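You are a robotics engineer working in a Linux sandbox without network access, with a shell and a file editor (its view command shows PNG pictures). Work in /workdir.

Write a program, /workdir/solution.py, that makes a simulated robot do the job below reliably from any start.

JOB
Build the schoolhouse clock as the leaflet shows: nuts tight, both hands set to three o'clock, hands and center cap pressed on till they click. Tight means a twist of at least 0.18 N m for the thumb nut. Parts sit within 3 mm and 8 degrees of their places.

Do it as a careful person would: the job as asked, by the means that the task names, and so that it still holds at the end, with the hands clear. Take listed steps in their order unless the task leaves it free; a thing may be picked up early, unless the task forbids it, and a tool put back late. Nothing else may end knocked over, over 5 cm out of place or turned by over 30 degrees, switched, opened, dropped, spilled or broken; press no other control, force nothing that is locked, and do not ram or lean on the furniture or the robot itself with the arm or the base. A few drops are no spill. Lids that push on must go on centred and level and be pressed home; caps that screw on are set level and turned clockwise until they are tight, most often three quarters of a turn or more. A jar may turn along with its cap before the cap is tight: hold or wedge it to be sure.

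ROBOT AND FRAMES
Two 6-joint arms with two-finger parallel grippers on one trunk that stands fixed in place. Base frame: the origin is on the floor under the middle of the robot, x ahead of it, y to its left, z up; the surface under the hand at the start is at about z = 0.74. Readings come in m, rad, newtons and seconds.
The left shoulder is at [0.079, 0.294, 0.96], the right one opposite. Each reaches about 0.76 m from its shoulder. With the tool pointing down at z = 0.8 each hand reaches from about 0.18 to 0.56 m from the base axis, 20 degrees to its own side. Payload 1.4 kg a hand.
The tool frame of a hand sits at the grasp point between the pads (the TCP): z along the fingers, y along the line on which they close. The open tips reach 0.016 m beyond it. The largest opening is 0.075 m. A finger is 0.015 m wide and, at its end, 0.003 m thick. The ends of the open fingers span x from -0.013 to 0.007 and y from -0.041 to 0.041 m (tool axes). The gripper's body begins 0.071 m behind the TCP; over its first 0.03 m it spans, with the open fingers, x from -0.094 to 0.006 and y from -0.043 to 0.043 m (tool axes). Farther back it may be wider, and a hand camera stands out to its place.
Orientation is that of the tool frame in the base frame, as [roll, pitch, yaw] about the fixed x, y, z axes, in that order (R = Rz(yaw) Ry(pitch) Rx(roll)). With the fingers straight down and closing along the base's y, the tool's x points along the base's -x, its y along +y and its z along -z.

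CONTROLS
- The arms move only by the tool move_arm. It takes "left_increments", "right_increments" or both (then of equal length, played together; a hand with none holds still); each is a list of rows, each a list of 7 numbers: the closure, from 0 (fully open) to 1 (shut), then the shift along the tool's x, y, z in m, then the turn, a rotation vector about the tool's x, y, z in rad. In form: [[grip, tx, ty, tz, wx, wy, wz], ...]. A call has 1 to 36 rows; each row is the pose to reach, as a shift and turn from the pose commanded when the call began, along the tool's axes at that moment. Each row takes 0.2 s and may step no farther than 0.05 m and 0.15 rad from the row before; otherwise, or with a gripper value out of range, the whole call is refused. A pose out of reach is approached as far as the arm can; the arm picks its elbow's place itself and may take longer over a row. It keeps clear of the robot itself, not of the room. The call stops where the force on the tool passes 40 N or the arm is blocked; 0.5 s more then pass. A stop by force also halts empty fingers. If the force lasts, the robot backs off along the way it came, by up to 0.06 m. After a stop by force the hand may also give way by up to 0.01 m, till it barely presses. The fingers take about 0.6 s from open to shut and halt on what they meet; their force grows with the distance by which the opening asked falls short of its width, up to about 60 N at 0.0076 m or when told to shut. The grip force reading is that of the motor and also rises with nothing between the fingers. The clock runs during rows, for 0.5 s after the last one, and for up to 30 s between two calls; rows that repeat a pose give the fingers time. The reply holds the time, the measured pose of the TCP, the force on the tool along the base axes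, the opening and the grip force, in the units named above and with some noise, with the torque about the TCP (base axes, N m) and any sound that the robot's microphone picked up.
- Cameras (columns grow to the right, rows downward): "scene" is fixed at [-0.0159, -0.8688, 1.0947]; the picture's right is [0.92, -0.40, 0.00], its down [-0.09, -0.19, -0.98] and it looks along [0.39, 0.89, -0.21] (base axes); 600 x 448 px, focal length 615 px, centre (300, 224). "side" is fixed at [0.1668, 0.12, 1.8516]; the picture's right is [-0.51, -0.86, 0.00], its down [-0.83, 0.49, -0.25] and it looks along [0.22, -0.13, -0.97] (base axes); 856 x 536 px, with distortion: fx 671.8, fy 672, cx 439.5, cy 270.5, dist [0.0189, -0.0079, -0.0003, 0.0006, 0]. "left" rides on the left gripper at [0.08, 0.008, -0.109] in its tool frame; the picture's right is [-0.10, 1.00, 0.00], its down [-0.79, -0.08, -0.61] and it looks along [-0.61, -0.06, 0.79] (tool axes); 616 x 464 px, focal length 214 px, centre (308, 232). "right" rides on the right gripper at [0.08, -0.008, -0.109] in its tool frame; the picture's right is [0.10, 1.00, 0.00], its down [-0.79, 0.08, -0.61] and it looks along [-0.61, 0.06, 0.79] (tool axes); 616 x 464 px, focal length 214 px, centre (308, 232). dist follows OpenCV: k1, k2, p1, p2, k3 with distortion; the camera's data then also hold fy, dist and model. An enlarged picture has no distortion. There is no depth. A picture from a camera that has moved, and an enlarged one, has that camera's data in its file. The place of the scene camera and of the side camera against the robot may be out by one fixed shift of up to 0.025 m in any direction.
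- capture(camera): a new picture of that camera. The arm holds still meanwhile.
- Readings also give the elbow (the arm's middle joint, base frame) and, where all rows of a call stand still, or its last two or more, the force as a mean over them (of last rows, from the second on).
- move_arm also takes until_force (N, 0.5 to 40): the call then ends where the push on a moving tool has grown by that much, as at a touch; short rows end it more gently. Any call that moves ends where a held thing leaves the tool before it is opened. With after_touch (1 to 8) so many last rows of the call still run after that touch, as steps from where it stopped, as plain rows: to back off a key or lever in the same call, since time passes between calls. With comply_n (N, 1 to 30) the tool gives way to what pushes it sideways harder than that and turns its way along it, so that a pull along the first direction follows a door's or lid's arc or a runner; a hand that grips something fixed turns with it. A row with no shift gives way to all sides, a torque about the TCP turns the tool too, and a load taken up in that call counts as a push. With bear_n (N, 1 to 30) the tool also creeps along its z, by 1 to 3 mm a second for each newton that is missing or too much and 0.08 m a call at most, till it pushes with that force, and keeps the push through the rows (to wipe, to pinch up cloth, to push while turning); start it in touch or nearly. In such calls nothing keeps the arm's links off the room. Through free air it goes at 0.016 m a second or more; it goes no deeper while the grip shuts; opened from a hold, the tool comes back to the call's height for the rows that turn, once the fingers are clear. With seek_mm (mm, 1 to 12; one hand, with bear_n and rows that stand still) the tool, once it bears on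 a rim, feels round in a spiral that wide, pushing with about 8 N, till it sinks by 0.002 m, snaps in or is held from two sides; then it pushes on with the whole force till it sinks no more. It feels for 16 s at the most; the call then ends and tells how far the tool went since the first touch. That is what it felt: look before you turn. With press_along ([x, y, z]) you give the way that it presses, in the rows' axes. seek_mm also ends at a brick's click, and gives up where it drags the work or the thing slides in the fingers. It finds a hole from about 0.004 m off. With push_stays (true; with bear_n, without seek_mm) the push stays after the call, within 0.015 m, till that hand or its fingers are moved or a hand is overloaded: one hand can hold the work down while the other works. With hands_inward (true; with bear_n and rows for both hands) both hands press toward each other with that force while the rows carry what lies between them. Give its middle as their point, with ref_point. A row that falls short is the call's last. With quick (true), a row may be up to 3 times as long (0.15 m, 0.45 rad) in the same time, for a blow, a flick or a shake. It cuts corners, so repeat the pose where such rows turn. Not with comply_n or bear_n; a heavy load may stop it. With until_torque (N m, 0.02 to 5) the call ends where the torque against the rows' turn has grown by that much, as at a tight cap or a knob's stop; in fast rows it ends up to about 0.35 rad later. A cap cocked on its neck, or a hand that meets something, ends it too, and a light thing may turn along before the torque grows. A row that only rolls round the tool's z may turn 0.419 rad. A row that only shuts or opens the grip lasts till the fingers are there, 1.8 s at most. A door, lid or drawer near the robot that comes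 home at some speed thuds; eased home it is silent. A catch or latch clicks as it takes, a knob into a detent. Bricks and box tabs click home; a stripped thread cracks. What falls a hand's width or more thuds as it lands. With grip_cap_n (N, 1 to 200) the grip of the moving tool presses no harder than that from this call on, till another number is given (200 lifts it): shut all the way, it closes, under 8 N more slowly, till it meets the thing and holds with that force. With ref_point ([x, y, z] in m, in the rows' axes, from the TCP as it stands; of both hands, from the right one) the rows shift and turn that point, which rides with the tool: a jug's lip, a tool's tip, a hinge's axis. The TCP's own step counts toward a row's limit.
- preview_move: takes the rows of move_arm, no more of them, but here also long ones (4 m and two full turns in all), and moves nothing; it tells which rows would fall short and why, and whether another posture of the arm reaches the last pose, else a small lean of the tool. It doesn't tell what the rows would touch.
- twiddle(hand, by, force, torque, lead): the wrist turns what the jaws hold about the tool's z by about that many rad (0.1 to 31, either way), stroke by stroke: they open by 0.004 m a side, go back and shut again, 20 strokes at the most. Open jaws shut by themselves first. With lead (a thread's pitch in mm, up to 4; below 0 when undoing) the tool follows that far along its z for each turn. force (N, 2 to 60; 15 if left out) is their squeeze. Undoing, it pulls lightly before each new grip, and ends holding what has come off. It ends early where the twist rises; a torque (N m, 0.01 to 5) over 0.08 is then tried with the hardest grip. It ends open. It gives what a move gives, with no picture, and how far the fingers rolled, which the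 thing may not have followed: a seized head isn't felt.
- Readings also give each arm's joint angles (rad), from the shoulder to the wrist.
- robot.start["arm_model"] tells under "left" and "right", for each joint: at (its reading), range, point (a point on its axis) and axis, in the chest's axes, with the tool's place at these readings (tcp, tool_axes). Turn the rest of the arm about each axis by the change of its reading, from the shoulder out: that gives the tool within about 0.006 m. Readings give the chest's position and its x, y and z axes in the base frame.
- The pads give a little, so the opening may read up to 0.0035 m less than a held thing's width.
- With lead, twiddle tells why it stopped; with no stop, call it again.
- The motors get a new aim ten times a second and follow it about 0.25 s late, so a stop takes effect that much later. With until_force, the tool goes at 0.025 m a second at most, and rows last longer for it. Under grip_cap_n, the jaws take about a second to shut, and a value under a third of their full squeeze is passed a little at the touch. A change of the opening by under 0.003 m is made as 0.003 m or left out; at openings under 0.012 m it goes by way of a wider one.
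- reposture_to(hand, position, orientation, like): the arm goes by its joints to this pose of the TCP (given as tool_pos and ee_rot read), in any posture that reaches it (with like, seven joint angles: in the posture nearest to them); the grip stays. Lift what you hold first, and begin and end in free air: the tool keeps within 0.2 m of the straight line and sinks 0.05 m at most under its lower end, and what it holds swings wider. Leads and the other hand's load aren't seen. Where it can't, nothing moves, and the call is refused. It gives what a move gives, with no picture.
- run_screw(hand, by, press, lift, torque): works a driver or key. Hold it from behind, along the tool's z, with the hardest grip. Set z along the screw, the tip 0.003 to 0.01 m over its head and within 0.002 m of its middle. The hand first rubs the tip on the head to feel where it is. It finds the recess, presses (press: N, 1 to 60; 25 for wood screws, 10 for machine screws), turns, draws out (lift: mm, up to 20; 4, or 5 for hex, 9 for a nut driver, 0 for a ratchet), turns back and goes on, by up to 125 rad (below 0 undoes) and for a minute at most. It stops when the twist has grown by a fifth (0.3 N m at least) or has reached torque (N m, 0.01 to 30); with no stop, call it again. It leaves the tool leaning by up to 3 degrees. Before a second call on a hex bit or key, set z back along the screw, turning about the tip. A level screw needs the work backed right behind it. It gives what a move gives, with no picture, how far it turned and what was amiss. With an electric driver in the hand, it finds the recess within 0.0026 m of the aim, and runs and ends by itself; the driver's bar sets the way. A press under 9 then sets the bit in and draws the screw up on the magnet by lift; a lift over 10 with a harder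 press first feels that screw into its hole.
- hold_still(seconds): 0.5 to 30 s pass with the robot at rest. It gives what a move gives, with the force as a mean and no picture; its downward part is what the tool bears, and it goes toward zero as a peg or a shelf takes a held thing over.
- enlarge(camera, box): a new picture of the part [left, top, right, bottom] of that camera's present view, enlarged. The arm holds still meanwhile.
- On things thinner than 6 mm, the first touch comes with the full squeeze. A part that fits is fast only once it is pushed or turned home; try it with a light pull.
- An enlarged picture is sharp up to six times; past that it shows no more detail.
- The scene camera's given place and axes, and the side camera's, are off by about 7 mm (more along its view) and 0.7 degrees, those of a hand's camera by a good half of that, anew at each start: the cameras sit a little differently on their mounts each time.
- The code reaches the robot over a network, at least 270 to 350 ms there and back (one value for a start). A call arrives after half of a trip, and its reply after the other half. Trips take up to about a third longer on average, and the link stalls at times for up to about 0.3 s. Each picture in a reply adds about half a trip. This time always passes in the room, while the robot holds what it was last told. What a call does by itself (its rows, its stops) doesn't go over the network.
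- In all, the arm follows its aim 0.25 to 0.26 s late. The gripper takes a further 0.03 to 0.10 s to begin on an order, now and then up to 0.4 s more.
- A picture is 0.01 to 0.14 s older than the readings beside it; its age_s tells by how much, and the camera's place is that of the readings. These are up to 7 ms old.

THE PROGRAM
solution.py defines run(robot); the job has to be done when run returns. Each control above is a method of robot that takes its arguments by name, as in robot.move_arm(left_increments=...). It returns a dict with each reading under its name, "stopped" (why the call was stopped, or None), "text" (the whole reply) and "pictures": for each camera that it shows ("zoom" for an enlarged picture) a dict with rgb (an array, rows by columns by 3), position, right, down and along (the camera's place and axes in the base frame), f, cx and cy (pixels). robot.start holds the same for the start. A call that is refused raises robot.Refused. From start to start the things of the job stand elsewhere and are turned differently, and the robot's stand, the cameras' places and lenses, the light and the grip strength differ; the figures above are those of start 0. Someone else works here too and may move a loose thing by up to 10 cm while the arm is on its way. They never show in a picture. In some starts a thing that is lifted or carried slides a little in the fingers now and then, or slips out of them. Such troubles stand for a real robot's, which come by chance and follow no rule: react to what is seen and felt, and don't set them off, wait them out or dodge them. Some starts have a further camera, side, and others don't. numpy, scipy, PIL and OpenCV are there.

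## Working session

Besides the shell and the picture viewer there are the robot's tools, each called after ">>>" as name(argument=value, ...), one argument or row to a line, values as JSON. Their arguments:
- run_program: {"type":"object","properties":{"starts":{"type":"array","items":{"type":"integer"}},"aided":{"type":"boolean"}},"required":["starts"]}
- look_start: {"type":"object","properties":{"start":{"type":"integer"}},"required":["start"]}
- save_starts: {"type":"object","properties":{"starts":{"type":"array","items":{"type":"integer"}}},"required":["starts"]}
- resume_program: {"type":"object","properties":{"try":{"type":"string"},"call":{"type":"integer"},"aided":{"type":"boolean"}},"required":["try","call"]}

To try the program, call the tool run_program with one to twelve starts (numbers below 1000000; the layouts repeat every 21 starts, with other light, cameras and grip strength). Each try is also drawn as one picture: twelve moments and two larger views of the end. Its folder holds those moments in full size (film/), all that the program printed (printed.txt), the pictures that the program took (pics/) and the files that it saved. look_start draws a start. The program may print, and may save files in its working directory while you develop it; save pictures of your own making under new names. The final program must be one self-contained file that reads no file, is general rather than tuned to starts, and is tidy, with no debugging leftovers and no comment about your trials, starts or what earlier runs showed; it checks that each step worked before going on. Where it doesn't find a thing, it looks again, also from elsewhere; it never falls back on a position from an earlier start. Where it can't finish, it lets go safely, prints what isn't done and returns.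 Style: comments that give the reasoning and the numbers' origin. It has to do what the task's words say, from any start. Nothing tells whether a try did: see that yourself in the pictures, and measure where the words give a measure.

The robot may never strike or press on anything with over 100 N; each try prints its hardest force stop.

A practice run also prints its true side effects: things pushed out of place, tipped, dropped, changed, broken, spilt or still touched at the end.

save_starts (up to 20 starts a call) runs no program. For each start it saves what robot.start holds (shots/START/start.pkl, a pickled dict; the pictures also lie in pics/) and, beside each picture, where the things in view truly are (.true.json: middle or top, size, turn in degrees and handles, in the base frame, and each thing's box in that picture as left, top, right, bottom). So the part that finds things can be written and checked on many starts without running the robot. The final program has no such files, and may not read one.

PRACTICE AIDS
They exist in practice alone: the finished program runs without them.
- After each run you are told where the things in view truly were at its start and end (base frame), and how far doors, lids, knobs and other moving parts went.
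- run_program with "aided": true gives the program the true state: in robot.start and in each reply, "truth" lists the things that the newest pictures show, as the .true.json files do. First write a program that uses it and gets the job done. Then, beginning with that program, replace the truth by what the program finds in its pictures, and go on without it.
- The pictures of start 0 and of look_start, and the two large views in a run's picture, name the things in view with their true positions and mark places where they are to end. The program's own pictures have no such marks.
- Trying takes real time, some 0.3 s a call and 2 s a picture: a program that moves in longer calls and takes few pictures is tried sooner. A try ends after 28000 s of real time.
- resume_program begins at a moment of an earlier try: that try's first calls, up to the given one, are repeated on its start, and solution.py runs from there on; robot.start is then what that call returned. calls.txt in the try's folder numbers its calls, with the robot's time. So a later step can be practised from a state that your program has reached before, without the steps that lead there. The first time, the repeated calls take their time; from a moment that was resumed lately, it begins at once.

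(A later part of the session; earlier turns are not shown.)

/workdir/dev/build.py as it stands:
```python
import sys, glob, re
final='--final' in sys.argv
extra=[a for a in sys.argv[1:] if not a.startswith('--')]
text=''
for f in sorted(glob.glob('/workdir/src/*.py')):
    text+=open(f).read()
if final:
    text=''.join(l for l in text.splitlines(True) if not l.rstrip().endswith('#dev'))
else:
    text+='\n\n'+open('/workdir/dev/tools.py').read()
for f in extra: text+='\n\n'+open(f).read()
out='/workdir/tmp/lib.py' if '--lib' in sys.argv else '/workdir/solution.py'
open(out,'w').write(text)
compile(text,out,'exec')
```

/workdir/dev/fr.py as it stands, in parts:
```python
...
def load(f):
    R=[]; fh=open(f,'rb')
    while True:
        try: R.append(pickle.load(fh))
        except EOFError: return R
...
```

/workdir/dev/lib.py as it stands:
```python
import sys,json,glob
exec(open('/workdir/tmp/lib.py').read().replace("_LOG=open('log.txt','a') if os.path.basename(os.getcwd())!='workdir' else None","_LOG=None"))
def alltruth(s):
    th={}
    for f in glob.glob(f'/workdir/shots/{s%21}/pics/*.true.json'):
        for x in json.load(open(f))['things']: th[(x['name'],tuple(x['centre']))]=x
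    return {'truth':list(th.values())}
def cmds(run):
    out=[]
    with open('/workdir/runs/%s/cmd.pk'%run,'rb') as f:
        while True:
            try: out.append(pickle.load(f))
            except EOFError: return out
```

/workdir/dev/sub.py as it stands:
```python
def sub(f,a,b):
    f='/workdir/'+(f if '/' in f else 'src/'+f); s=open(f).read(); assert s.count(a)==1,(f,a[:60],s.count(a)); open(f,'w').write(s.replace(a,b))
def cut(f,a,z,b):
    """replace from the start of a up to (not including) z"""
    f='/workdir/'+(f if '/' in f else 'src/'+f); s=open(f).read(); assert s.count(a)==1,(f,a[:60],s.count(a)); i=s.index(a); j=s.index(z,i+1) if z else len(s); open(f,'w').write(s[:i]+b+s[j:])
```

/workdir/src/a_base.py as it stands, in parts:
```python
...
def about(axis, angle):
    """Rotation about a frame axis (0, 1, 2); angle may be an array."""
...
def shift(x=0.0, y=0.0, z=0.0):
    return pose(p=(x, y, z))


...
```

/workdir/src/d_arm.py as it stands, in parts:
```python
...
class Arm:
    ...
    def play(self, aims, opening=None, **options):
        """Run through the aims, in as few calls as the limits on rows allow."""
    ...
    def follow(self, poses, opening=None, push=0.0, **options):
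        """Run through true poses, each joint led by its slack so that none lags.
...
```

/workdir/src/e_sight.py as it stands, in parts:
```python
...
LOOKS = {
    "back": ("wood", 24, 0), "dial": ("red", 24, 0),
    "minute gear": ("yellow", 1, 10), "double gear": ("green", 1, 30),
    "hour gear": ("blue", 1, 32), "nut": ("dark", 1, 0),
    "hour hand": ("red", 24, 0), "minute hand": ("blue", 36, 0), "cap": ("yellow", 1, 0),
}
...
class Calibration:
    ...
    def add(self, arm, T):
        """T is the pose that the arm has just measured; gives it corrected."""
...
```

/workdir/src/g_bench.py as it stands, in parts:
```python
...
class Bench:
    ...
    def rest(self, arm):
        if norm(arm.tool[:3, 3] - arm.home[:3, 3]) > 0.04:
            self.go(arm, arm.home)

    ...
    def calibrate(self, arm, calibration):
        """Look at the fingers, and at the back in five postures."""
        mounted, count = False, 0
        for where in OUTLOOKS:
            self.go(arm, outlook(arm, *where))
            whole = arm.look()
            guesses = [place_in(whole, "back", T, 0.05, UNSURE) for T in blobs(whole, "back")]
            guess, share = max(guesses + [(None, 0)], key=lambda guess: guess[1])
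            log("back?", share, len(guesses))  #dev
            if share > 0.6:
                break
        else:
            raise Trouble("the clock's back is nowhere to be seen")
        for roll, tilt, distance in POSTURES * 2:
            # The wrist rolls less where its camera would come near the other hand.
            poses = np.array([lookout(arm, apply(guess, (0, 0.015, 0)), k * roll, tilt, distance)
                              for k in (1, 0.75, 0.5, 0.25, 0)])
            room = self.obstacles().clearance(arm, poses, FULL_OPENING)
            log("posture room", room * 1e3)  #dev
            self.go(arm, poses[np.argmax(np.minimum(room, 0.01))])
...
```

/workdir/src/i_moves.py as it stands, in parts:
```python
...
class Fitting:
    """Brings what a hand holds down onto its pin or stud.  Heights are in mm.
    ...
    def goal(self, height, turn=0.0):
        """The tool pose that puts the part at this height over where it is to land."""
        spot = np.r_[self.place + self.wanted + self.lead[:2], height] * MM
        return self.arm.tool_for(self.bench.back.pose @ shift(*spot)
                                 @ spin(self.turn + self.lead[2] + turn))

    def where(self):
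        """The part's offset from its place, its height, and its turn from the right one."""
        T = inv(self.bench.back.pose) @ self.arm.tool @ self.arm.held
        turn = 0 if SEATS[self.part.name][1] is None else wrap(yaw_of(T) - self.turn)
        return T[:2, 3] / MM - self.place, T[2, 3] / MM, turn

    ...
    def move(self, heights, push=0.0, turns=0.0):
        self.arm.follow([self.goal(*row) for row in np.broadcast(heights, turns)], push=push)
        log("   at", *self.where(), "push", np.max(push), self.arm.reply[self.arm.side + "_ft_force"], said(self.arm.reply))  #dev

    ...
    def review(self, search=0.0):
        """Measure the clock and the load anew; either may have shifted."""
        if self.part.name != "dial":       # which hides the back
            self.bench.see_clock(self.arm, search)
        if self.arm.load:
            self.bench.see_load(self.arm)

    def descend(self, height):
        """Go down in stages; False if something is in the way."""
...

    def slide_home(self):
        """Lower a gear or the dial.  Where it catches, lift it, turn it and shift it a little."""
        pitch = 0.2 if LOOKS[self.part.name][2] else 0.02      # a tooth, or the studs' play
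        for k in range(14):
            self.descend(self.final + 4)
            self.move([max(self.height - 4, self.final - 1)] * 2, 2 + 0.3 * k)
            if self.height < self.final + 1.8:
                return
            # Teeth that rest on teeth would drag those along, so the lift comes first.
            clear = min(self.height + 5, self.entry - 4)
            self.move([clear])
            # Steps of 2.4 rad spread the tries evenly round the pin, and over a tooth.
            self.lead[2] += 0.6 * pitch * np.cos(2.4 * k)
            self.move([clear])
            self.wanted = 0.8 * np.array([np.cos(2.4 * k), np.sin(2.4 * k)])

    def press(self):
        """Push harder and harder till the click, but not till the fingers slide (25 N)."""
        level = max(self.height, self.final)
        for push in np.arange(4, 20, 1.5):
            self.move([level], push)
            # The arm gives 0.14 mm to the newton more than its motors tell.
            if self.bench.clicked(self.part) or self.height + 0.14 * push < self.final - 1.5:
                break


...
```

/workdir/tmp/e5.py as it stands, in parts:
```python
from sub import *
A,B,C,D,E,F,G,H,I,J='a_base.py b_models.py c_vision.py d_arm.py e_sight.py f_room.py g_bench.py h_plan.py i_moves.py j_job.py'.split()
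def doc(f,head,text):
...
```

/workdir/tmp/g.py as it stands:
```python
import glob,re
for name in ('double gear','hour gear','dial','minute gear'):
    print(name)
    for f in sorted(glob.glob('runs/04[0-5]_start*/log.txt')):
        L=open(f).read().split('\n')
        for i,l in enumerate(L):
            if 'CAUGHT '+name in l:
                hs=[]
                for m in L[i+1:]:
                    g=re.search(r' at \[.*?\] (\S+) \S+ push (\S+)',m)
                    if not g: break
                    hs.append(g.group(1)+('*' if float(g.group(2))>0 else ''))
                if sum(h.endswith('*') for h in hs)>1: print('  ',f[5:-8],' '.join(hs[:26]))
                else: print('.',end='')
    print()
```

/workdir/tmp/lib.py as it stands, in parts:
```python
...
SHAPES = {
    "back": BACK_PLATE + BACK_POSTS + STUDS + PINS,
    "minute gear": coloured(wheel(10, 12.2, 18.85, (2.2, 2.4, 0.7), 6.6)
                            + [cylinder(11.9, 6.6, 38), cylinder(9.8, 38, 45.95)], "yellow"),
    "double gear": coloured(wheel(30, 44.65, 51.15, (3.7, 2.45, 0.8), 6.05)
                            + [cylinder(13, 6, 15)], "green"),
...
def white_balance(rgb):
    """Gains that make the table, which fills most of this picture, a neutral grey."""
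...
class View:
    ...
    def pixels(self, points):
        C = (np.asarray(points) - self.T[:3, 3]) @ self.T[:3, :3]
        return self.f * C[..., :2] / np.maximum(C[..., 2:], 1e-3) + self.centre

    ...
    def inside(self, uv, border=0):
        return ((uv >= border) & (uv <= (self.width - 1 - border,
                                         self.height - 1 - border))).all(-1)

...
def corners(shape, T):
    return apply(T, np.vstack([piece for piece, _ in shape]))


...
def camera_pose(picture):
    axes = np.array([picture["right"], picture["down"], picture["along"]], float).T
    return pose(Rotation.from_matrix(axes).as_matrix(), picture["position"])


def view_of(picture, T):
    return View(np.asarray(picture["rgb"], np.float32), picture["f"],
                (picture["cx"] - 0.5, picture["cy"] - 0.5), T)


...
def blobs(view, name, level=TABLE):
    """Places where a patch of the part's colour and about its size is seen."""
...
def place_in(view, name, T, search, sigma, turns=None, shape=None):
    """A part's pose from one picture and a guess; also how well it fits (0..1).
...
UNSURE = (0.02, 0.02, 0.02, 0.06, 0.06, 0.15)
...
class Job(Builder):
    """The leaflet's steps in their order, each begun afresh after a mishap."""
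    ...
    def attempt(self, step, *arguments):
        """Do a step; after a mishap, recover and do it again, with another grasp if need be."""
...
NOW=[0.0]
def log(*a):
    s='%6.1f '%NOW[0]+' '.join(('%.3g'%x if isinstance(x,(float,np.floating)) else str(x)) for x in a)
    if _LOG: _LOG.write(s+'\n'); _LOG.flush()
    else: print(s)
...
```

```bash
cd /workdir; sed -i "s#runs/04\[0-5\]_start#runs/046_start#" tmp/g.py; python3 tmp/g.py | cut -c1-190 | awk '{n=gsub(/\*/,"*"); if (n>=5 || $0 !~ /046/) print}'; python3 tmp/g.py | awk '/046/{n=gsub(/\*/,"*"); c[n]++} END{for(k in c) print k,c[k]}' | sort -n | tr '\n' ';'; sed -n 1,50p runs/046_start102/log.txt | cut -c1-170; grep -n "out of reach" runs/046_start102/play.txt | cut -c1-100,400-1500 | head
```

```text
double gear
........
hour gear
   046_start102 38.4 38.2* 41.3 44.9 39.6 39* 42.8 40.7 39.1 38.8* 40.2 41.8 38.7 38.7* 41.5 44.3 38.8 38* 42.6 42.1 39 38.4* 43.2 44.7 40 38.9*
   046_start102 38.9 38.4* 41.8 42.5 38.8 38.4* 39.9 39.9 38.4 38.2* 40 40.5 38.3 38.1* 40.4 43.1 38.7 38.3* 40.4 40.3 39 38.5* 39.5 43.2 38.7 37.9*
   046_start102 44.7 44* 47.2 48.6 44.1 43.6* 45.4 45 43.6 43.5* 44.8 44.9 43.5 40.6* 44.2 45.7 40.5 39.8* 41.6 41.5 40 39.7* 41.5 46.8 39.2 38.5
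.   046_start103 35.4 24 23.8 23.7* 26.4 27.2 19.9 19.2* 22.6 24.3 19.4 17.8* 18.6 19.6 17.6* 19.3 20 15.4*
   046_start104 45.3 45.4* 48.4 50.8 47.4 47.3* 49.2 47.5 45.2 45.3* 46.3 47.7 45.3 45* 46.4 48.7 45.2 45.4* 48.1 48.4 47.4 47.2* 48.3 52.2 39.7 27.2
   046_start104 43.9 43.7* 45.7 49.7 43.7 43.8* 45.8 46 43.7 43.7* 46.1 46.3 33.8 23.9 23 22.5* 24 27 22.9 22.3* 25.1 25 22.7 22.2* 23.4 26.9
.   046_start64 46.1 46* 47 48.2 45.2 34.9* 35.9 34.9 23.7 23.2 22.6* 25.1 26.2 23 21.9* 23.9 25.3 24.9 24* 25.7 26.2 24.5 24* 26.5 27.9 24.4
   046_start64 36.2 23.8 22.9 22.5* 24.4 25.7 23.1 22.6* 24.7 25.1 23.2 22.4* 24.5 24.9 22.9 22.1* 23.7 24.9 22.6 21.9* 23.3 25.5 22.7 21.8* 23.6 25.1
   046_start64 36.4 25 21.5 19.7* 23.1 23.7 23.3 22.4* 25.4 27.2 22.9 22.5* 25.3 25.4 23.1 22.4* 24.4 25.7 24.3 22.3* 22.9 24.8 23.1 22.2* 24.8 25
   046_start64 36.2 29.4 29* 32.6 34 28.6 28.5* 30.6 31.7 28.7 28.2* 29.8 30.6 28 27.7* 29.5 31.2 28.1 27.9* 29.3 30.1 28.1 27.7* 29 30.9 27.7
.   046_start66 38.8 38.6* 40.5 46.3 39.2 38.7* 42.1 39.4 38.9 38.3* 43 44.1 38.6 38.1* 39.7 44.3 38.7 38.3* 40.7 39.1 38 37.7* 39.2 44.4 38.5 37.8*
   046_start66 37.6 37.3* 38.7 41.3 37.5 37* 41.5 38 37.2 37* 39.9 41.3 37.4 36.6* 39.1 43.8 38.2 34.9* 36.6 37.8 34.7 26.7* 27.7 30.3 29.2 28.5*
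   046_start66 31 27.9 27.5* 30 32.8 27.6 27.5* 29.5 28.1 27.3 27* 29.8 30.1 27.6 26.8* 28.6 32.8 27.3 26.4* 28.2 27.5 26.9 26.3* 27.7 31.9 26.9
   046_start66 39.4 39.1* 42 46 33.3 20 19.1* 20.3 19.8 18.1* 20.6 21.1 18.3* 18.5 20.1 17.8* 22 19.7 17.5* 18.8 23.8 18.6 17.5* 18.7 19.7 17.3*
   046_start83 44.1 44.1* 45.9 49.5 44.3 44.1* 46 46.1 45.5 45.4* 46.7 48.3 37 36.5 36.4* 39.6 41.8 36.7 32.8* 33.6 34.7 23.2 21.9 21.4* 23.3 27.5
   046_start83 45 44.9* 48.5 50.1 47 46.8* 50 47.6 45.5 45.5* 46.9 46.7 45.5 45.5* 48.3 50.2 45.5 45.2* 47 47.1 45.3 45.1* 46.5 48.4 44.9 44.6*
.   046_start85 46.3 46.2* 47.3 48.7 45.9 45.8* 48 48.8 47.5 47.6* 48.9 49 46.3 46* 46.9 47.4 46.1 46.1* 46.9 48.7 46 45.6* 47.6 49.4 47.8 47.6*
   046_start85 31.7 21.5 21.6 21.1* 22.8 23.7 22.9 22.6* 24.1 25.8 21.5 20.6* 22.4 23.1 21.5 20.8* 21.8 23 22.1 20.4* 22 21.9 21.1 20.4* 22.4 24.2
...   046_start95 45.3 45.4* 49.4 49.1 47.5 47.4* 48.1 51.3 47.7 47.3* 48.4 49.2 47.2 47.3* 48.3 48.5 45.4 45.2* 47.1 49.7 47.5 47.3* 49 48.7 36.9 25.1
   046_start95 40.8 28.8 25.4 25.3* 27.1 27.8 25.5 25.3* 28.5 28.7 25.3 25.1* 28.3 28.4 25.2 24.7* 26 28 25 24.5* 27.2 31 24.8 24.3* 25.6 25.8
   046_start97 45.9 46.1* 46.9 49.6 40.7 40.4 40.2* 41.5 42.9 40.8 40.3* 43 43.3 39.2 39.2* 40.8 43.5 42.4 41.2* 43.2 45.7 41.6 38.3* 39.4 41.1 38.8
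   046_start97 36.9 25.1 21 18.4* 19.1 20 18* 19.4 21.2 21.3 20.4* 22.9 22.9 21.1 20.5* 21.7 21.9 22.3 21.4* 22.4 24.3 23.4 22.8* 23.9 25 22.4
   046_start99 43.8 43.6* 45.7 47 40 39.6* 41.1 42.2 39.5 39.5* 40.8 42.2 32.9 25.5 25* 27.3 29 24.7 23.1* 25 26.6 23.3 22.4* 24.4 26.8 23
   046_start99 33.7 23.5 23.3 23* 24.8 26.5 25.6 25.2* 27 28.4 25.7 25.5* 27.1 28.3 25.5 25.1* 26.4 28.6 25.2 24.8* 25.9 27 25.2 24.5* 25.7 27.7
   046_start99 35.1 24.3 24 23.5* 25.3 25.9 23.3 22.9* 23.9 25.3 23.3 22.8* 23.8 25.5 23.3 22.9* 23.9 26 23.1 22.8* 24.6 25.8 23.4 22.8* 24.8 26.3
.
dial
...
minute gear
..........
2 17;3 5;4 2;5 1;6 17;7 6;8 1;   0.0 go left 1 65.4 [ 210.3   245.14 1000.     31.34  177.25    0.  ]
   2.5 go right 1 65.4 [ 210.3  -245.14 1000.     31.34 -177.25   -0.  ]
   5.1 go left 1 62.5 [274.59 153.19 980.    48.29 156.12  -7.3 ]
   7.1 back? 0.727 3
   7.1 posture room [187.1 187.1 187.1 187.1 187.1]
   7.1 go left 1 69 [ 459.98   61.56 1012.3    41.13  149.31   -9.41]
  10.9 mount [0.94, 0.94, 0.94] [-0.7   2.1  -1.98 -0.18  0.42 -0.43]
  10.9 posture 0.845 [518.76  16.45 742.92   1.13  -1.62 -89.7 ]
  10.9 posture room [100.22  98.08  96.57  95.92  95.1 ]
  10.9 go left 1 80.2 [504.06  62.94 906.7  -62.63 158.61 -17.1 ]
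  15.9 posture 0.931 [503.08  19.07 741.35   0.03   0.51 -89.75]
  15.9 posture room [98.08 98.08 98.34 96.2  96.25]
  15.9 go left 1 74.5 [476.24  10.63 906.7  132.99 100.18   7.66]
  23.8 posture 0.899 [504.15  13.25 743.96  -0.53  -0.19 -90.25]
  23.8 posture room [50.15 50.15 50.15 50.15 50.15]
  23.8 go left 1 30.1 [501.78  24.99 862.21  43.35 151.66  -8.79]
  28.5 posture 0.871 [504.44  16.35 740.47  -0.44  -0.16 -89.14]
  28.5 posture room [110.69 113.04 115.8  118.5  120.42]
  28.5 go left 1 32 [434.65  86.07 909.93   3.73 143.07 -26.23]
  32.3 posture 0.792 [507.05  16.99 740.54  -0.41   0.07 -89.18]
  32.3 flaws [  0.14 -36.72  14.79  13.84 -10.84   5.78  47.14  18.84 133.78   8.93] 1.07
  32.3 go left 1 62.5 [ 210.3   245.14 1000.     31.34  177.25    0.  ]
  36.3 go right 1 62.5 [ 274.59 -153.19  980.    -48.29  156.12    7.3 ]
  38.1 back? 0.692 3
  38.1 posture room [-1.38 -1.38 -1.38 -1.38 -1.38]
  38.1 go right 5 -20.7 [ 33.27 866.28 924.04 -95.79  93.62  49.26]
  52.4 TROUBLE the right arm fell short
  54.4 go right 5 -6.24 [ 210.3  -245.14 1000.     31.34 -177.25   -0.  ]
  57.3 TROUBLE the right arm fell short
  59.4 go right 5 -7.94 [ 210.3  -245.14 1000.     31.34 -177.25   -0.  ]
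  76.2 go left 1 62.3 [274.59 153.19 980.    48.29 156.12  -7.3 ]
  78.0 back? 0.781 3
  78.0 posture room [185.58 185.58 185.58 185.58 185.58]
  78.0 go left 1 71 [ 450.05   60.14 1012.37   42.93  151.76   -8.7 ]
  82.0 mount [0.95, 0.96, 0.96] [ 0.02 -0.08 -0.03 -0.09  0.1  -0.16]
  82.0 posture 0.822 [505.02  18.71 738.6   -0.06  -0.49 -89.87]
  82.0 posture room [99.52 98.08 96.61 95.92 95.1 ]
  82.0 go left 1 79.5 [503.48  64.12 906.7  -62.74 158.56 -17.09]
  87.0 posture 0.921 [502.29  20.23 741.16   0.07   0.54 -90.02]
  87.0 posture room [96.57 96.76 97.16 96.2  95.35]
  87.0 go left 1 74.5 [475.37  11.53 906.7  132.96 100.22   7.66]
  94.9 posture 0.907 [502.76  14.26 743.23  -0.52   0.22 -90.51]
  94.9 posture room [51.08 51.08 51.08 51.08 51.08]
  94.9 go left 1 31.1 [505.45  22.42 863.01  44.15 154.35  -7.81]
  99.5 posture 0.881 [503.23  17.19 741.36  -0.46  -0.16 -89.66]
  99.5 posture room [110.49 113.04 115.63 118.35 120.18]
  99.5 go left 1 32.3 [434.06  86.44 909.93   3.73 143.07 -26.23]
 103.7 posture 0.848 [506.97  17.09 740.13  -0.17   0.03 -89.6 ]
 103.7 flaws [  0.09 -38.93  13.63  13.51 -10.5    4.54  49.78  28.8  155.84   5.34] 1.05
 103.7 go left 1 62.5 [ 210.3   245.14 1000.     31.34  177.25    0.  ]
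12:  52.4 play right n=36 {} | time_s: 52.4 ; left_tool_pos: [0.2203, 0.2422, 0.999] ; left_ee_rot: ht_ee_rot: [3.133, 0.953, -1.548] ; right_ft_force: [0.3, -5.4, 0.4] ; right_wrist_torque: [0.02, 0.02, 0.02] ; right_gripper_width: 0.075 ; right_grip_force: 0.0 ; right_joint angles: [1.59, 0.424, 0.0, 1.798, -0.031, 1.559, -0.002] ; right_elbow: [0.0581, -0.1709, 1.2012] ; right hand out of reach, approached as far as the arm can: row 20 (row 20: the arm would meet the other arm; short by 0.004 m and 0.0 rad) ; right joints allow a turn about the tool's z of: [0.175, 0.0] ; chest position: [0.0, 0.0002, 0.9599] ; chest axes: [[1.0, 0.0, 0.0], [0.0, 1.0, 0.0], [0.0, 0.0, 1.0]]
15:  57.3 play right n=36 {} | time_s: 57.3 ; left_tool_pos: [0.2204, 0.2418, 0.9989] ; left_ee_rot:ht_ee_rot: [3.131, 0.935, -1.55] ; right_ft_force: [-0.2, 0.3, -1.5] ; right_wrist_torque: [0.05, -0.01, -0.02] ; right_gripper_width: 0.075 ; right_grip_force: 0.1 ; right_joint angles: [1.588, 0.417, 0.0, 1.775, 0.014, 1.559, -0.002] ; right_elbow: [0.0579, -0.1729, 1.2009] ; right hand out of reach, approached as far as the arm can: row 3 (row 3: the arm would meet the other arm; short by 0.005 m and 0.0 rad) ; right joints allow a turn about the tool's z of: [0.873, 0.0] ; chest position: [0.0, 0.0002, 0.9599] ; chest axes: [[1.0, 0.0, 0.0], [0.0, 1.0, 0.0], [0.0, 0.0, 1.0]]
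```

```bash
cd /workdir && sed -n 14,137p src/e_sight.py; sed -n 50,75p runs/046_start102/log.txt | cut -c1-150; grep -h "back?" runs/04[1-6]*/log.txt | awk '{print $3}' | sort -n | awk '{a[NR]=$1} END{print NR; for(i=1;i<=30;i++) printf "%s ",a[i]; print a[int(NR/2)]}'
```

```text
def find_mount(arm):
    """Place the camera against the open fingers, which it always sees; True if done."""
    fingers = finger_shape(arm.width)
    view = arm.look(apply(arm.tool, [(x, y, z) for x in (-0.02, 0.01) for y in (-0.045, 0.045)
                                     for z in (-0.012, TIP_Z)]), 1.25)
    view.hidden[:] = 0
    results = []
    # The given place is least sure along the line of sight.
    for depth in (0, -8, 8):
        T = shift(*view.T[:3, 2] * depth * MM) @ arm.tool
        T, _ = match(view, fingers, T, 0.012, plane=view.T[:3, 2])
        results.append(fit(view, fingers, T, [4 * MM] * 3 + [0.007] * 3, (30, 16, 8, 4, 3)))
    T, share = max(results, key=lambda result: result[1])
    snap("fingers", view, (fingers, T))  #dev
    log("mount", [round(r[1], 2) for r in results], mm(inv(arm.tool) @ T))  #dev
    if share > 0.8:
        arm.mount = inv(T) @ view.T
    return share > 0.8


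def blobs(view, name, level=TABLE):
    """Places where a patch of the part's colour and about its size is seen."""
    shape, material = SHAPES[name], LOOKS[name][0]
    is_material = np.array([False] + [m == material for _, m in shape])
    points = corners(shape, np.eye(4))
    mask = (likeness(material, view.rgb) > 0.5) & (view.hidden == 0)
    _, _, stats, centres = cv2.connectedComponentsWithStats(mask.astype(np.uint8))
    for area, uv in zip(stats[1:, cv2.CC_STAT_AREA], centres[1:]):
        if area < 8:
            continue
        T = shift(*view.on_plane(uv, level + 0.3 * points[:, 2].max())[:2], level)
        if np.hypot(T[0, 3] - 0.06, abs(T[1, 3]) - 0.3) > REACH:
            continue
        box = np.ptp(view.pixels(apply(T, points)), axis=0).prod()
        if 0.03 * box < area < 1.6 * box:
            if 0.35 < area / max(is_material[view.labels(shape, T)].sum(), 1) < 1.75:
                yield T


def place_in(view, name, T, search, sigma, turns=None, shape=None):
    """A part's pose from one picture and a guess; also how well it fits (0..1).

    The guess may be off by search (m) and by these turns (any turn if None).
    """
    _, steps, teeth = LOOKS[name]
    shape, large = shape or SHAPES[name], name in LARGE
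    guesses = [T]
    if turns is None and steps > 1:
        T, score = match(view, shape, T, search, np.arange(steps) * 2 * np.pi / steps)
        if score < 0:
            return T, 0.0
        # A house looks much the same after a quarter turn, so all four are fitted.
        guesses = [T @ spin(k * np.pi / 2) for k in range(4 if large else 1)]
        search, turns = (0.03 if large else 0), (0, -0.1, 0.1)
    results = []
    for T in guesses:
        if search > 5 * MM:
            T, _ = match(view, shape, T, search, turns or (0,))
        T, score = match(view, shape, T, 4 * MM)
        if score < 0.05:
            results.append((T, 0.0))
            continue
        reaches = (30, 20, 12, 8, 4, 3) if large else (12, 8, 4, 3)
        results += [fit(view, shape, T @ spin(k * np.pi / 2 / max(teeth, 1)), sigma, reaches)
                    for k in range(4 if teeth else 1)]
    return max(results, key=lambda result: result[1])


class Calibration:
    """Learns the arms' flaws from how one thing that lies flat on the table looks.

    Every picture tells the camera's height and lean, and since the thing stays
    where it is, two pictures also tell the rest.
    """

    def __init__(self, arms):
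        self.arms = arms
        self.sightings = []

    def add(self, arm, T):
        """T is the pose that the arm has just measured; gives it corrected."""
        seen = inv(arm.tool @ arm.mount) @ T
        self.sightings.append((self.arms.index(arm), arm.joints(arm.reading), seen))
        flaws = least_squares(self.misfit, np.concatenate([a.flaws for a in self.arms]),
                              loss="soft_l1", f_scale=3.0, x_scale=np.tile(FLAWS_SIGMA, 2),
                              max_nfev=20).x
        for a, own in zip(self.arms, flaws.reshape(2, -1)):
            a.flaws = own
        return arm.tool @ arm.mount @ seen

    def misfit(self, flaws):
        """Residuals in sigmas: the priors, and the thing's pose (1 mm, 5 mrad) in each view."""
        flaws, rows = flaws.reshape(2, -1), []
        for k, q, seen in self.sightings:
            arm = self.arms[k]
            T = forward(arm.base, q + arm.errors(q, flaws[k])) @ arm.mount @ seen
            rows.append([T[2, 3] - TABLE, T[0, 2], T[1, 2], T[0, 3], T[1, 3], yaw_of(T)])
        rows = np.array(rows)
        rows[:, 3:] = wrap(rows[:, 3:] - rows[0, 3:])
        rows[:, 3:] -= rows[:, 3:].mean(0)
        return np.r_[((flaws - FLAWS) / FLAWS_SIGMA).ravel(),
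                     (rows / (MM, 0.005, 0.005, MM, MM, 0.005)).ravel()]


def lookout(arm, point, roll=0.0, tilt=0.0, distance=0.15):
    """A tool pose from which the point shows just before the fingertips.

    The tool leans further where the arm would not reach otherwise.
    """
    for tilt in np.arange(tilt, 1.0, 0.05):
        R = tool_axes(arm.azimuth(point), tilt) @ about(2, -roll)
        T = pose(R, np.asarray(point) - R @ (0.03, 0, distance))
        if inverse(arm.base, T)[1] > 0.03:
            break
    return T


def outlook(arm, inward, radius, tilt, height):
    """A tool pose high over the table, swung towards the robot's middle by inward."""
    azimuth = -np.sign(arm.base[1]) * inward
    return pose(tool_axes(azimuth, tilt), np.r_[arm.base[:2], TABLE + height]
                + about(2, azimuth) @ (radius, 0, 0))
 103.7 go left 1 62.5 [ 210.3   245.14 1000.     31.34  177.25    0.  ]
 107.7 go right 1 62.5 [ 274.59 -153.19  980.    -48.29  156.12    7.3 ]
 109.5 back? 0.701 3
 109.5 posture room [148.78 148.78 148.78 148.78 148.78]
 109.5 go right 1 69.9 [ 466.88   -4.6  1020.41  -45.3   139.51   14.01]
 113.6 mount [0.96, 0.96, 0.96] [-3.26 -0.08 -0.02 -0.04  0.39 -0.05]
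 113.6 posture 0.731 [535.94  58.83 765.23   7.85  -2.28 -90.09]
 113.6 posture room [93.67 97.49 96.52 96.17 96.02]
 113.6 go right 1 73.7 [ 461.59   12.08  904.78 -133.28   94.93   -8.44]
 118.8 posture 0.871 [496.14  12.12 741.99  -0.06   0.01 -90.96]
 118.8 posture room [99.67 97.62 96.57 95.43 96.02]
 118.8 go right 1 75.7 [493.87 -35.56 904.78  57.54 158.67  20.78]
 126.6 posture 0.91 [501.73  10.71 740.48   0.62  -0.08 -90.78]
 126.6 posture room [51.1 51.1 51.1 51.1 51.1]
 126.6 go right 1 31.1 [498.63  -1.18 862.21 -46.49 150.83   9.42]
 131.3 posture 0.866 [500.13  12.57 739.26   0.46  -0.23 -90.18]
 131.3 posture room [116.42 119.51 120.85 123.16 121.08]
 131.3 go right 1 30.6 [417.14 -37.1  909.93 -73.26 119.21   2.61]
 135.3 posture 0.865 [496.5   10.15 744.12   0.18  -0.52 -90.98]
 135.3 flaws [-45.31  -5.35   1.71 113.74  25.67  20.59  24.53  14.24 108.93  41.03] 1.12
 135.3 go right 1 63.3 [ 210.3  -245.14 1000.     31.34 -177.25   -0.  ]
 139.5 go left 1 63.9 [ 295.22  252.32 1000.     16.26  162.07   -2.46]
 141.1 spot dial 0.697 0.984 [557.04 228.35 738.74  -0.06  -0.42  98.53]
 141.1 spot minute gear 0.441 0.132 [381.69 110.41 740.02   0.    -0.01  34.85]
 141.1 spot minute gear 0.365 0.127 [ 388.66 -376.36  739.94    0.01    0.     14.16]
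 141.1 spot minute gear 0.396 0.13 [ 457.78 -311.89  739.83    0.     -0.      5.49]
133
0.282 0.346 0.447 0.647 0.661 0.68 0.681 0.692 0.696 0.701 0.702 0.703 0.71 0.712 0.714 0.716 0.722 0.727 0.727 0.73 0.731 0.732 0.735 0.744 0.744 0.745 0.745 0.746 0.75 0.75 0.781
```

```bash
cd /workdir && ls runs/046_start102/pics | head -24 | tr '\n' ' '; cat src/c_vision.py | sed -n 1,251p
```

```text
000_left.json 000_left.png 000_right.json 000_right.png 000_scene.json 000_scene.png 000_side.json 000_side.png 005_left.json 005_left.png 008_zoom.json 008_zoom.png 009_zoom.json 009_zoom.png 012_zoom.json 012_zoom.png 015_zoom.json 015_zoom.png 017_zoom.json 017_zoom.png 020_zoom.json 020_zoom.png 024_right.json 024_right.png 

# ------------------------------------------------------------------ vision
# Hue, its tolerance (degrees), and the ranges of saturation and value of each
# material.  They are wide because every picture has its own exposure and cast.
MATERIALS = {
    "yellow": (52, 17, 0.50, 1.1, 50, 300), "green": (116, 50, 0.30, 1.1, 20, 300),
    "blue": (225, 18, 0.42, 1.1, 30, 300), "red": (358, 14, 0.40, 1.1, 45, 300),
    "wood": (37, 16, 0.18, 0.68, 60, 300), "post": (23, 9, 0.42, 0.85, 40, 235),
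    "steel": (0, 999, -1, 0.30, 40, 300), "white": (0, 999, -1, 0.22, 130, 300),
    "roof": (222, 30, 0.18, 0.60, 35, 165), "dark": (0, 999, -1, 0.45, -20, 135),
}


def ramp(x, width):
    return np.clip(0.5 + x / width, 0, 1)


def likeness(material, rgb, bright=None):
    """How much (0..1) pixels look like a material; dark is relative to bright."""
    hsv = cv2.cvtColor(np.ascontiguousarray(rgb, np.float32), cv2.COLOR_RGB2HSV)
    h, s, v = hsv[..., 0], hsv[..., 1], hsv[..., 2]
    hue, tolerance, s0, s1, v0, v1 = MATERIALS[material]
    if material == "dark":
        s = s * v / (v + 15)               # noise must not pass for colour
    like = (ramp(tolerance - np.abs((h - hue + 180) % 360 - 180), 6) * ramp(s - s0, 0.12)
            * ramp(s1 - s, 0.12) * ramp(v - v0, 20) * ramp(v1 - v, 30))
    if material == "dark":
        bright = np.percentile(v, 75) if bright is None else bright
        like = like * ramp(0.66 - v / np.maximum(bright, 70), 0.15)
    return like


def tints(rgb):
    """Logarithms of blue over red, of green over both, and of green; shade keeps the first two."""
    red, green, blue = np.log(cv2.GaussianBlur(np.float32(rgb), (0, 0), 1.3) + 4).transpose(2, 0, 1)
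    return blue - red, green - (blue + red) / 2, green


def white_balance(rgb):
    """Gains that make the table, which fills most of this picture, a neutral grey."""
    tint, cast, level = tints(rgb)
    grey = (np.abs(tint) < 0.45) & (np.abs(cast) < 0.15) & (level > 4.4)
    if grey.mean() < 0.1:
        return np.ones(3, np.float32)
    tint, cast = np.percentile(tint[grey], 65) - 0.03, np.median(cast[grey]) - 0.015
    return np.exp([tint / 2 + cast / 3, -2 * cast / 3, cast / 3 - tint / 2], dtype=np.float32)


def hull(uv):
    """Indices of the points that make up the convex hull."""
    return cv2.convexHull(uv.astype(np.float32), returnPoints=False)[:, 0]


def paint(image, uv, value):
    corners = np.round(np.clip(uv[hull(uv)], -2e4, 2e4) * 16).astype(np.int32)
    cv2.fillConvexPoly(image, corners, value, 8, 4)


class View:
    """A picture, the camera's pose, and the pixels that the hand hides."""

    def __init__(self, rgb, f, centre, T):
        self.rgb, self.f, self.centre, self.T = rgb, f, np.asarray(centre, float), T
        self.height, self.width = rgb.shape[:2]
        self.hidden = np.zeros(rgb.shape[:2], np.uint8)

    def pixels(self, points):
        C = (np.asarray(points) - self.T[:3, 3]) @ self.T[:3, :3]
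        return self.f * C[..., :2] / np.maximum(C[..., 2:], 1e-3) + self.centre

    def on_plane(self, uv, z):
        """The points at height z that these pixels look at."""
        uv = (np.asarray(uv, float) - self.centre) / self.f
        ray = np.concatenate([uv, np.ones(uv.shape[:-1] + (1,))], -1) @ self.T[:3, :3].T
        return self.T[:3, 3] + ray * (z - self.T[2, 3]) / np.minimum(ray[..., 2:], -1e-3)

    def inside(self, uv, border=0):
        return ((uv >= border) & (uv <= (self.width - 1 - border,
                                         self.height - 1 - border))).all(-1)

    def labels(self, shape, T):
        """For each pixel, 1 + the index of the piece that is seen there."""
        image = np.zeros((self.height, self.width), np.uint8)
        for k, (piece, _) in enumerate(shape):
            paint(image, self.pixels(apply(T, piece)), k + 1)
        return image

    def hide(self, shape, T):
        """Mask what the shape covers, and 0.7 mm round it at the fingertips."""
        size = 2 * int(2 + 0.005 * self.f) + 1
        self.hidden |= cv2.dilate(self.labels(shape, T), np.ones((size, size))) > 0

    def vivid(self):
        """With stronger colours, since small things are washed out by the blur."""
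        top = self.rgb.max(2, keepdims=True)
        view = View(np.maximum(top - 1.4 * (top - self.rgb), 0), self.f, self.centre, self.T)
        view.hidden = self.hidden
        return view

    def window(self, low, high, size):
        """The part between two pixel corners, scaled to about size pixels."""
        x0, y0 = np.clip(low, 0, (self.width - 8, self.height - 8)).astype(int)
        x1, y1 = np.clip(high, (x0 + 8, y0 + 8), (self.width, self.height)).astype(int)
        scale = min(1.0, size / max(x1 - x0, y1 - y0))
        rgb = cv2.resize(self.rgb[y0:y1, x0:x1], None, fx=scale, fy=scale,
                         interpolation=cv2.INTER_AREA)
        view = View(rgb, self.f * scale, (self.centre - (x0, y0) + 0.5) * scale - 0.5, self.T)
        view.hidden = cv2.resize(self.hidden[y0:y1, x0:x1], rgb.shape[1::-1],
                                 interpolation=cv2.INTER_NEAREST)
        return view


def outline(view, shape, T, spacing=5.0):
    """Visible points where one material of the shape borders on another.

    Gives the points (shape frame), their outward normals in the picture, and
    their materials.
    """
    points, normals, index = [], [], []
    for k, (piece, material) in enumerate(shape):
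        uv = view.pixels(apply(T, piece))
        a = hull(uv)
        b = np.roll(a, -1)
        side = uv[b] - uv[a]
        length = norm(side, axis=1) + 1e-9
        run = np.r_[0, np.cumsum(length)]
        if material == "unseen" or run[-1] > 2e4:
            continue
        s = np.arange(spacing / 2, run[-1], spacing)
        e = np.searchsorted(run, s) - 1
        t = ((s - run[e]) / length[e])[:, None]
        points.append(piece[a[e]] * (1 - t) + piece[b[e]] * t)
        normals.append(np.c_[side[e, 1], -side[e, 0]] / length[e, None])
        index.append(np.full(len(s), k + 1))
    if not points:
        return np.zeros((0, 3)), np.zeros((0, 2)), np.zeros(0, str)
    points, normals, index = (np.concatenate(x) for x in (points, normals, index))
    uv = view.pixels(apply(T, points))
    keep = view.inside(uv, 4)
    points, normals, index, uv = points[keep], normals[keep], index[keep], uv[keep]

    def beside(image, distance):
        u, v = np.round(uv + distance * normals).astype(int).T
        return image[v, u]

    labels = view.labels(shape, T)
    materials = np.array([""] + [material for _, material in shape])
    outer = beside(labels, 2.5)
    keep = ((beside(labels, -1.5) == index) & (outer < index)
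            & (materials[outer] != materials[index]) & (beside(view.hidden, 0) == 0))
    return points[keep], normals[keep], materials[index[keep]]


def find_edges(view, uv, normals, materials, reach):
    """Along each normal, the offset (px) at which its material ends."""
    s = np.arange(-reach - 5, reach + 6.0)
    profile = 0
    for sideways in (-1, 0, 1):
        q = (uv + sideways * normals[:, ::-1] * (-1, 1))[:, None] + s[:, None] * normals[:, None]
        profile = profile + cv2.remap(view.rgb, q.astype(np.float32), None, cv2.INTER_LINEAR,
                                      borderMode=cv2.BORDER_REPLICATE) / 3
    gradient = np.gradient(profile, axis=1)
    slope = norm(gradient, axis=2)
    drop = np.zeros(slope.shape)
    for material in set(materials):
        rows = materials == material
        like = likeness(material, profile[rows], profile[rows].max((1, 2))[:, None])
        drop[rows] = sum(np.roll(like, k, 1) - np.roll(like, -k, 1) for k in (2, 3)) / 2
    peak = (slope >= np.roll(slope, 1, 1)) & (slope > np.roll(slope, -1, 1))
    score = np.maximum(drop, 0) * slope / (slope + 12) * (peak & (np.abs(s) <= reach))
    rows = np.arange(len(uv))
    k = np.argmax(score * np.exp(-0.7 * (s / reach) ** 2), 1)
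    found = score[rows, k] > 0.08
    # The centroid of the gradient's peak places the edge to a tenth of a pixel.
    k, near = np.clip(k, 2, len(s) - 3), np.arange(-2, 3)
    weight = np.stack([(gradient[rows, k + j] * gradient[rows, k]).sum(1) for j in near], 1)
    weight = np.maximum(weight - 0.25 * slope[rows, k, None] ** 2, 0)
    return s[k] + weight @ near / (weight.sum(1) + 1e-9), found


def fit(view, shape, T, sigma, reaches=(16, 8, 4, 3)):
    """Move the shape until its outline lies on the edges in the picture.

    sigma is how far the pose may differ from T, along and about its own axes;
    reaches say how far (px) edges are sought in each round.  Gives the pose
    and the share of the outline that was matched.
    """
    prior, stiffness = T, np.diag(1 / np.asarray(sigma, float) ** 2)
    for reach in reaches:
        points, normals, materials = outline(view, shape, T)
        if len(points) < 10:
            return T, 0.0
        uv = view.pixels(apply(T, points))
        offset, found = find_edges(view, uv, normals, materials, reach)
        if found.sum() < 10:
            return T, 0.0
        edges = (uv + offset[:, None] * normals)[found]
        points, normals = points[found], normals[found]
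        for step in range(6):
            local = inv(view.T) @ T
            C = apply(local, points)
            errors = ((view.pixels(apply(T, points)) - edges) * normals).sum(1)
            g = np.c_[normals, -(normals * C[:, :2]).sum(1) / C[:, 2]] * view.f / C[:, 2:]
            g = g @ local[:3, :3]
            jacobian = np.c_[g, np.cross(points, g)]
            # Wrong edges lose their weight as the scale shrinks to a pixel.
            weight = (1 + (errors / max(1.0, reach / 2 * 0.6 ** step)) ** 2) ** -2
            pull = jacobian.T @ (weight * errors) + stiffness @ twist(inv(prior) @ T)
            T = T @ untwist(-np.linalg.solve((jacobian.T * weight) @ jacobian + stiffness, pull))
    matched = np.abs(errors) < np.maximum(1.5, 0.3 * MM * view.f / C[:, 2])
    return T, float(matched.sum() / len(found))


def corners(shape, T):
    return apply(T, np.vstack([piece for piece, _ in shape]))


def match(view, shape, T, search, turns=(0.0,), plane=None):
    """Slide the shape's silhouette over the picture, by up to search (m).

    The shape stays in the plane with this normal (its own xy plane if None).
    Gives the best pose and its score: 1 where each material fills its place
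    and ends there, 0 where nothing is seen, below 0 on bare table.
    """
    uv = view.pixels(np.vstack([corners(shape, T @ spin(a)) for a in turns[::4]]))
    middle = corners(shape, T).mean(0)
    pad = search * view.f / max(apply(inv(view.T), middle)[2], 0.05) + 0.1 * np.ptp(uv, axis=0)
    size = min(260, 56 * (np.ptp(uv, axis=0) + 2 * pad).max() / np.ptp(uv, axis=0).max())
    part = view.window(uv.min(0) - pad, uv.max(0) + pad, size)
    reach = int(pad.max() * part.f / view.f) + 1
    materials = np.array([""] + [material for _, material in shape])
    evidence = {m: cv2.copyMakeBorder((2 * likeness(m, part.rgb) - 1) * (part.hidden == 0),
                                      *[reach] * 4, cv2.BORDER_CONSTANT, value=0)
                for m in set(materials) - {"", "unseen", "steel"}}
    best = (-np.inf, T, None)
    for angle in turns:
        seen, total, area = materials[part.labels(shape, T @ spin(angle))], 0, 1
        for material, image in evidence.items():
            inside = (seen == material).astype(np.float32)
            stencil = 2 * inside - cv2.dilate(inside, np.ones((7, 7)))
            total = total + cv2.matchTemplate(image.astype(np.float32), stencil, cv2.TM_CCORR)
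            area += np.abs(stencil).sum()
        _, score, _, at = cv2.minMaxLoc(total / area)
        if score > best[0]:
            best = (score, T @ spin(angle), np.array(at) - reach)
    score, T, moved_by = best
    normal = T[:3, 2] if plane is None else plane
    ray = part.T[:3, :3] @ np.r_[(part.pixels(middle) + moved_by - part.centre) / part.f, 1]
    point = part.T[:3, 3] + ray * ((middle - part.T[:3, 3]) @ normal) / (ray @ normal)
    return shift(*(point - middle)) @ T, score
```

```bash
cd /workdir && python3 dev/build.py --lib && cat > tmp/v.py <<'E'
exec(open('/workdir/dev/lib.py').read())
from PIL import Image
import re
def pic(path):
    d=json.load(open(path[:-4]+'.json')); d['rgb']=np.array(Image.open(path).convert('RGB')); return d
print(json.load(open('runs/046_start102/pics/024_right.json')))
for run in sys.argv[1:]:
  for side in ('left','right'):
    f=sorted(glob.glob(f'{run}/pics/*_{side}.png'))
    if len(f)<2: continue
    p0=pic(f[0]); p=pic(f[1])
    v=view_of(p,camera_pose(p)); v.rgb=v.rgb*white_balance(p0['rgb'])
    out=[]
    for T in blobs(v,'back'):
        T2,s=place_in(v,'back',T,0.05,UNSURE)
        out.append('%.2f in%.2f (%.2f,%.2f,%.2f)'%(s,v.inside(v.pixels(corners(SHAPES['back'],T2))).mean(),*T2[:3,3]))
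    print(run[5:],side,' | '.join(sorted(out)[::-1]))
E
python3 tmp/v.py runs/046_start102 runs/045_start102 runs/046_start99
```

```text
{'position': [0.1916, -0.2216, 1.061], 'right': [-0.6367, 0.7705, -0.0284], 'down': [0.433, 0.3878, 0.8137], 'along': [0.6381, 0.5058, -0.5806], 'f': 213.9, 'cx': 308.0, 'cy': 232.0, 'age_s': 0.023}
046_start102 left 0.74 in1.00 (0.53,0.01,0.74) | 0.28 in1.00 (0.22,0.02,0.68) | 0.19 in1.00 (0.23,-0.71,0.74)
046_start102 right 0.71 in1.00 (0.56,0.07,0.77) | 0.50 in0.28 (0.03,1.05,0.74)
045_start102 left 0.70 in1.00 (0.53,0.01,0.74) | 0.27 in1.00 (0.22,-0.01,0.68) | 0.18 in1.00 (0.23,-0.71,0.74)
045_start102 right 0.72 in1.00 (0.55,0.07,0.77) | 0.38 in0.25 (0.23,-0.25,0.73) | 0.00 in0.30 (0.03,1.05,0.74)
046_start99 left 0.79 in1.00 (0.49,-0.01,0.74) | 0.21 in1.00 (0.23,0.06,0.71)
046_start99 right 0.74 in1.00 (0.48,0.03,0.74)
```

View /workdir/runs/046_start102/pics/024_right.png

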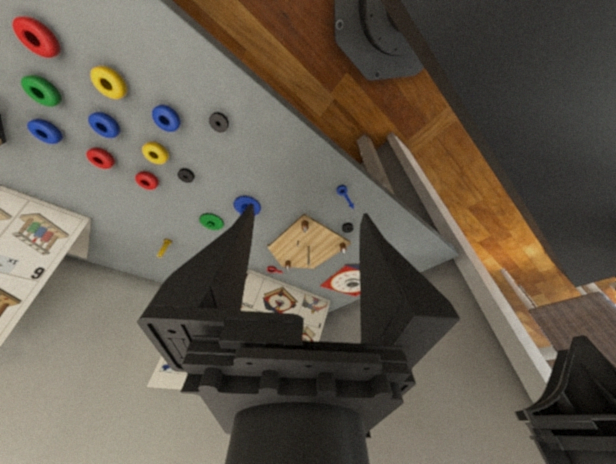

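```bash
cd /workdir && cat > tmp/e.py <<'E'
from sub import *
sub('g_bench.py','''            guesses = [place_in(whole, "back", T, 0.05, UNSURE) for T in blobs(whole, "back")]
            guess, share = max(guesses + [(None, 0)], key=lambda guess: guess[1])
''','''            guesses = [place_in(whole, "back", T, 0.05, UNSURE) for T in blobs(whole, "back")]
            # Any scrap of wood at the picture's edge fits the little that would show there.
            guesses = [(T, share) for T, share in guesses
                       if whole.inside(whole.pixels(corners(self.back.shape, T))).mean() > 0.9]
            guess, share = max(guesses + [(None, 0)], key=lambda guess: guess[1])
''')
cut('i_moves.py','    def slide_home(self):','    def press(self):','''    def slide_home(self):
        """Lower a gear or the dial, and wiggle it where its bore catches or teeth meet end on."""
        pitch = 0.2 if LOOKS[self.part.name][2] else 0.02      # a tooth, or the studs' play
        for k in range(10):
            self.descend(self.final + 4)
            low, push = max(self.height - 4, self.final - 1), 2 + 0.3 * k
            self.move([low, low], push)
            if self.height < self.final + 1.8:
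                return
            # Steps of 2.4 rad spread the ways of the wiggle evenly round the pin.
            way = about(2, 2.4 * k) @ (0.0012, 0, 0)
            self.arm.follow([shift(*way * np.sin(2 * t)) @ self.goal(low, 0.7 * pitch * np.sin(t))
                             for t in np.arange(1, 17) * np.pi / 8], push=push)
            log("   wiggled", *self.where())  #dev

''')
E
PYTHONPATH=dev python3 tmp/e.py
cat > dev/x24.py <<'E'
# gears only: compare ways of lowering
_START=int(os.path.basename(os.getcwd()).split('start')[-1]) if 'start' in os.path.basename(os.getcwd()) else 0
_rng=np.random.default_rng(_START); _seen=set()
def _A(self):
    pitch = 0.2 if LOOKS[self.part.name][2] else 0.02
    for k, turn in enumerate((0, 0.5, 1, 1.5, 0.5, -0.5, -1, -1.5, 0, 1, 2, 0, -2, 0)):
        self.descend(self.final + 4)
        if self.height > self.final + 10:
            self.wanted = 0.8 * np.array([np.cos(2.4 * k), np.sin(2.4 * k)])
            self.move([self.height + 2])
        self.move([max(self.height - 4, self.final - 1)] * 2, 2 + 0.3 * k, turn * pitch)
        if self.height < self.final + 1.8:
            return
_B=Fitting.slide_home
def _C(self):
    "B with a light grip"
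    self.arm.play([self.arm.aim],0,grip_cap_n=6)
    _B(self)
    self.arm.play([self.arm.aim],0,grip_cap_n=200)
def _home2(self):
    name=self.part.name
    if name in _seen or name not in ('double gear','hour gear'): return _B(self)
    _seen.add(name); wanted=self.wanted
    order=['A','B','C']*(2 if name=='hour gear' else 1); order=order[_START%3:]+order[:_START%3]
    for k,v in enumerate(order):
        if k:
            top=self.entry-(4 if name=='double gear' else 5.5)
            self.wanted=wanted
            self.move(np.linspace(self.height,top,6)[1:],0); self.move([top]); self.lead[2]=_rng.uniform(-.1,.1); self.move([top])
            self.review()
        t=NOW[0]; log('BEGIN',name,v,self.height)
        {'A':_A,'B':_B,'C':_C}[v](self); log('HOME',name,v,self.height-self.final,NOW[0]-t)
Fitting.slide_home=_home2
def _assemble(self):
    for part in self.parts[2:5]:
        while not part.done: self.attempt(self.fit, part)
    for p in self.parts: p.done=True
    for arm in self.arms: self.rest(arm)
Job.assemble=_assemble
E
python3 dev/build.py dev/x24.py
```

```text
(no output)
```

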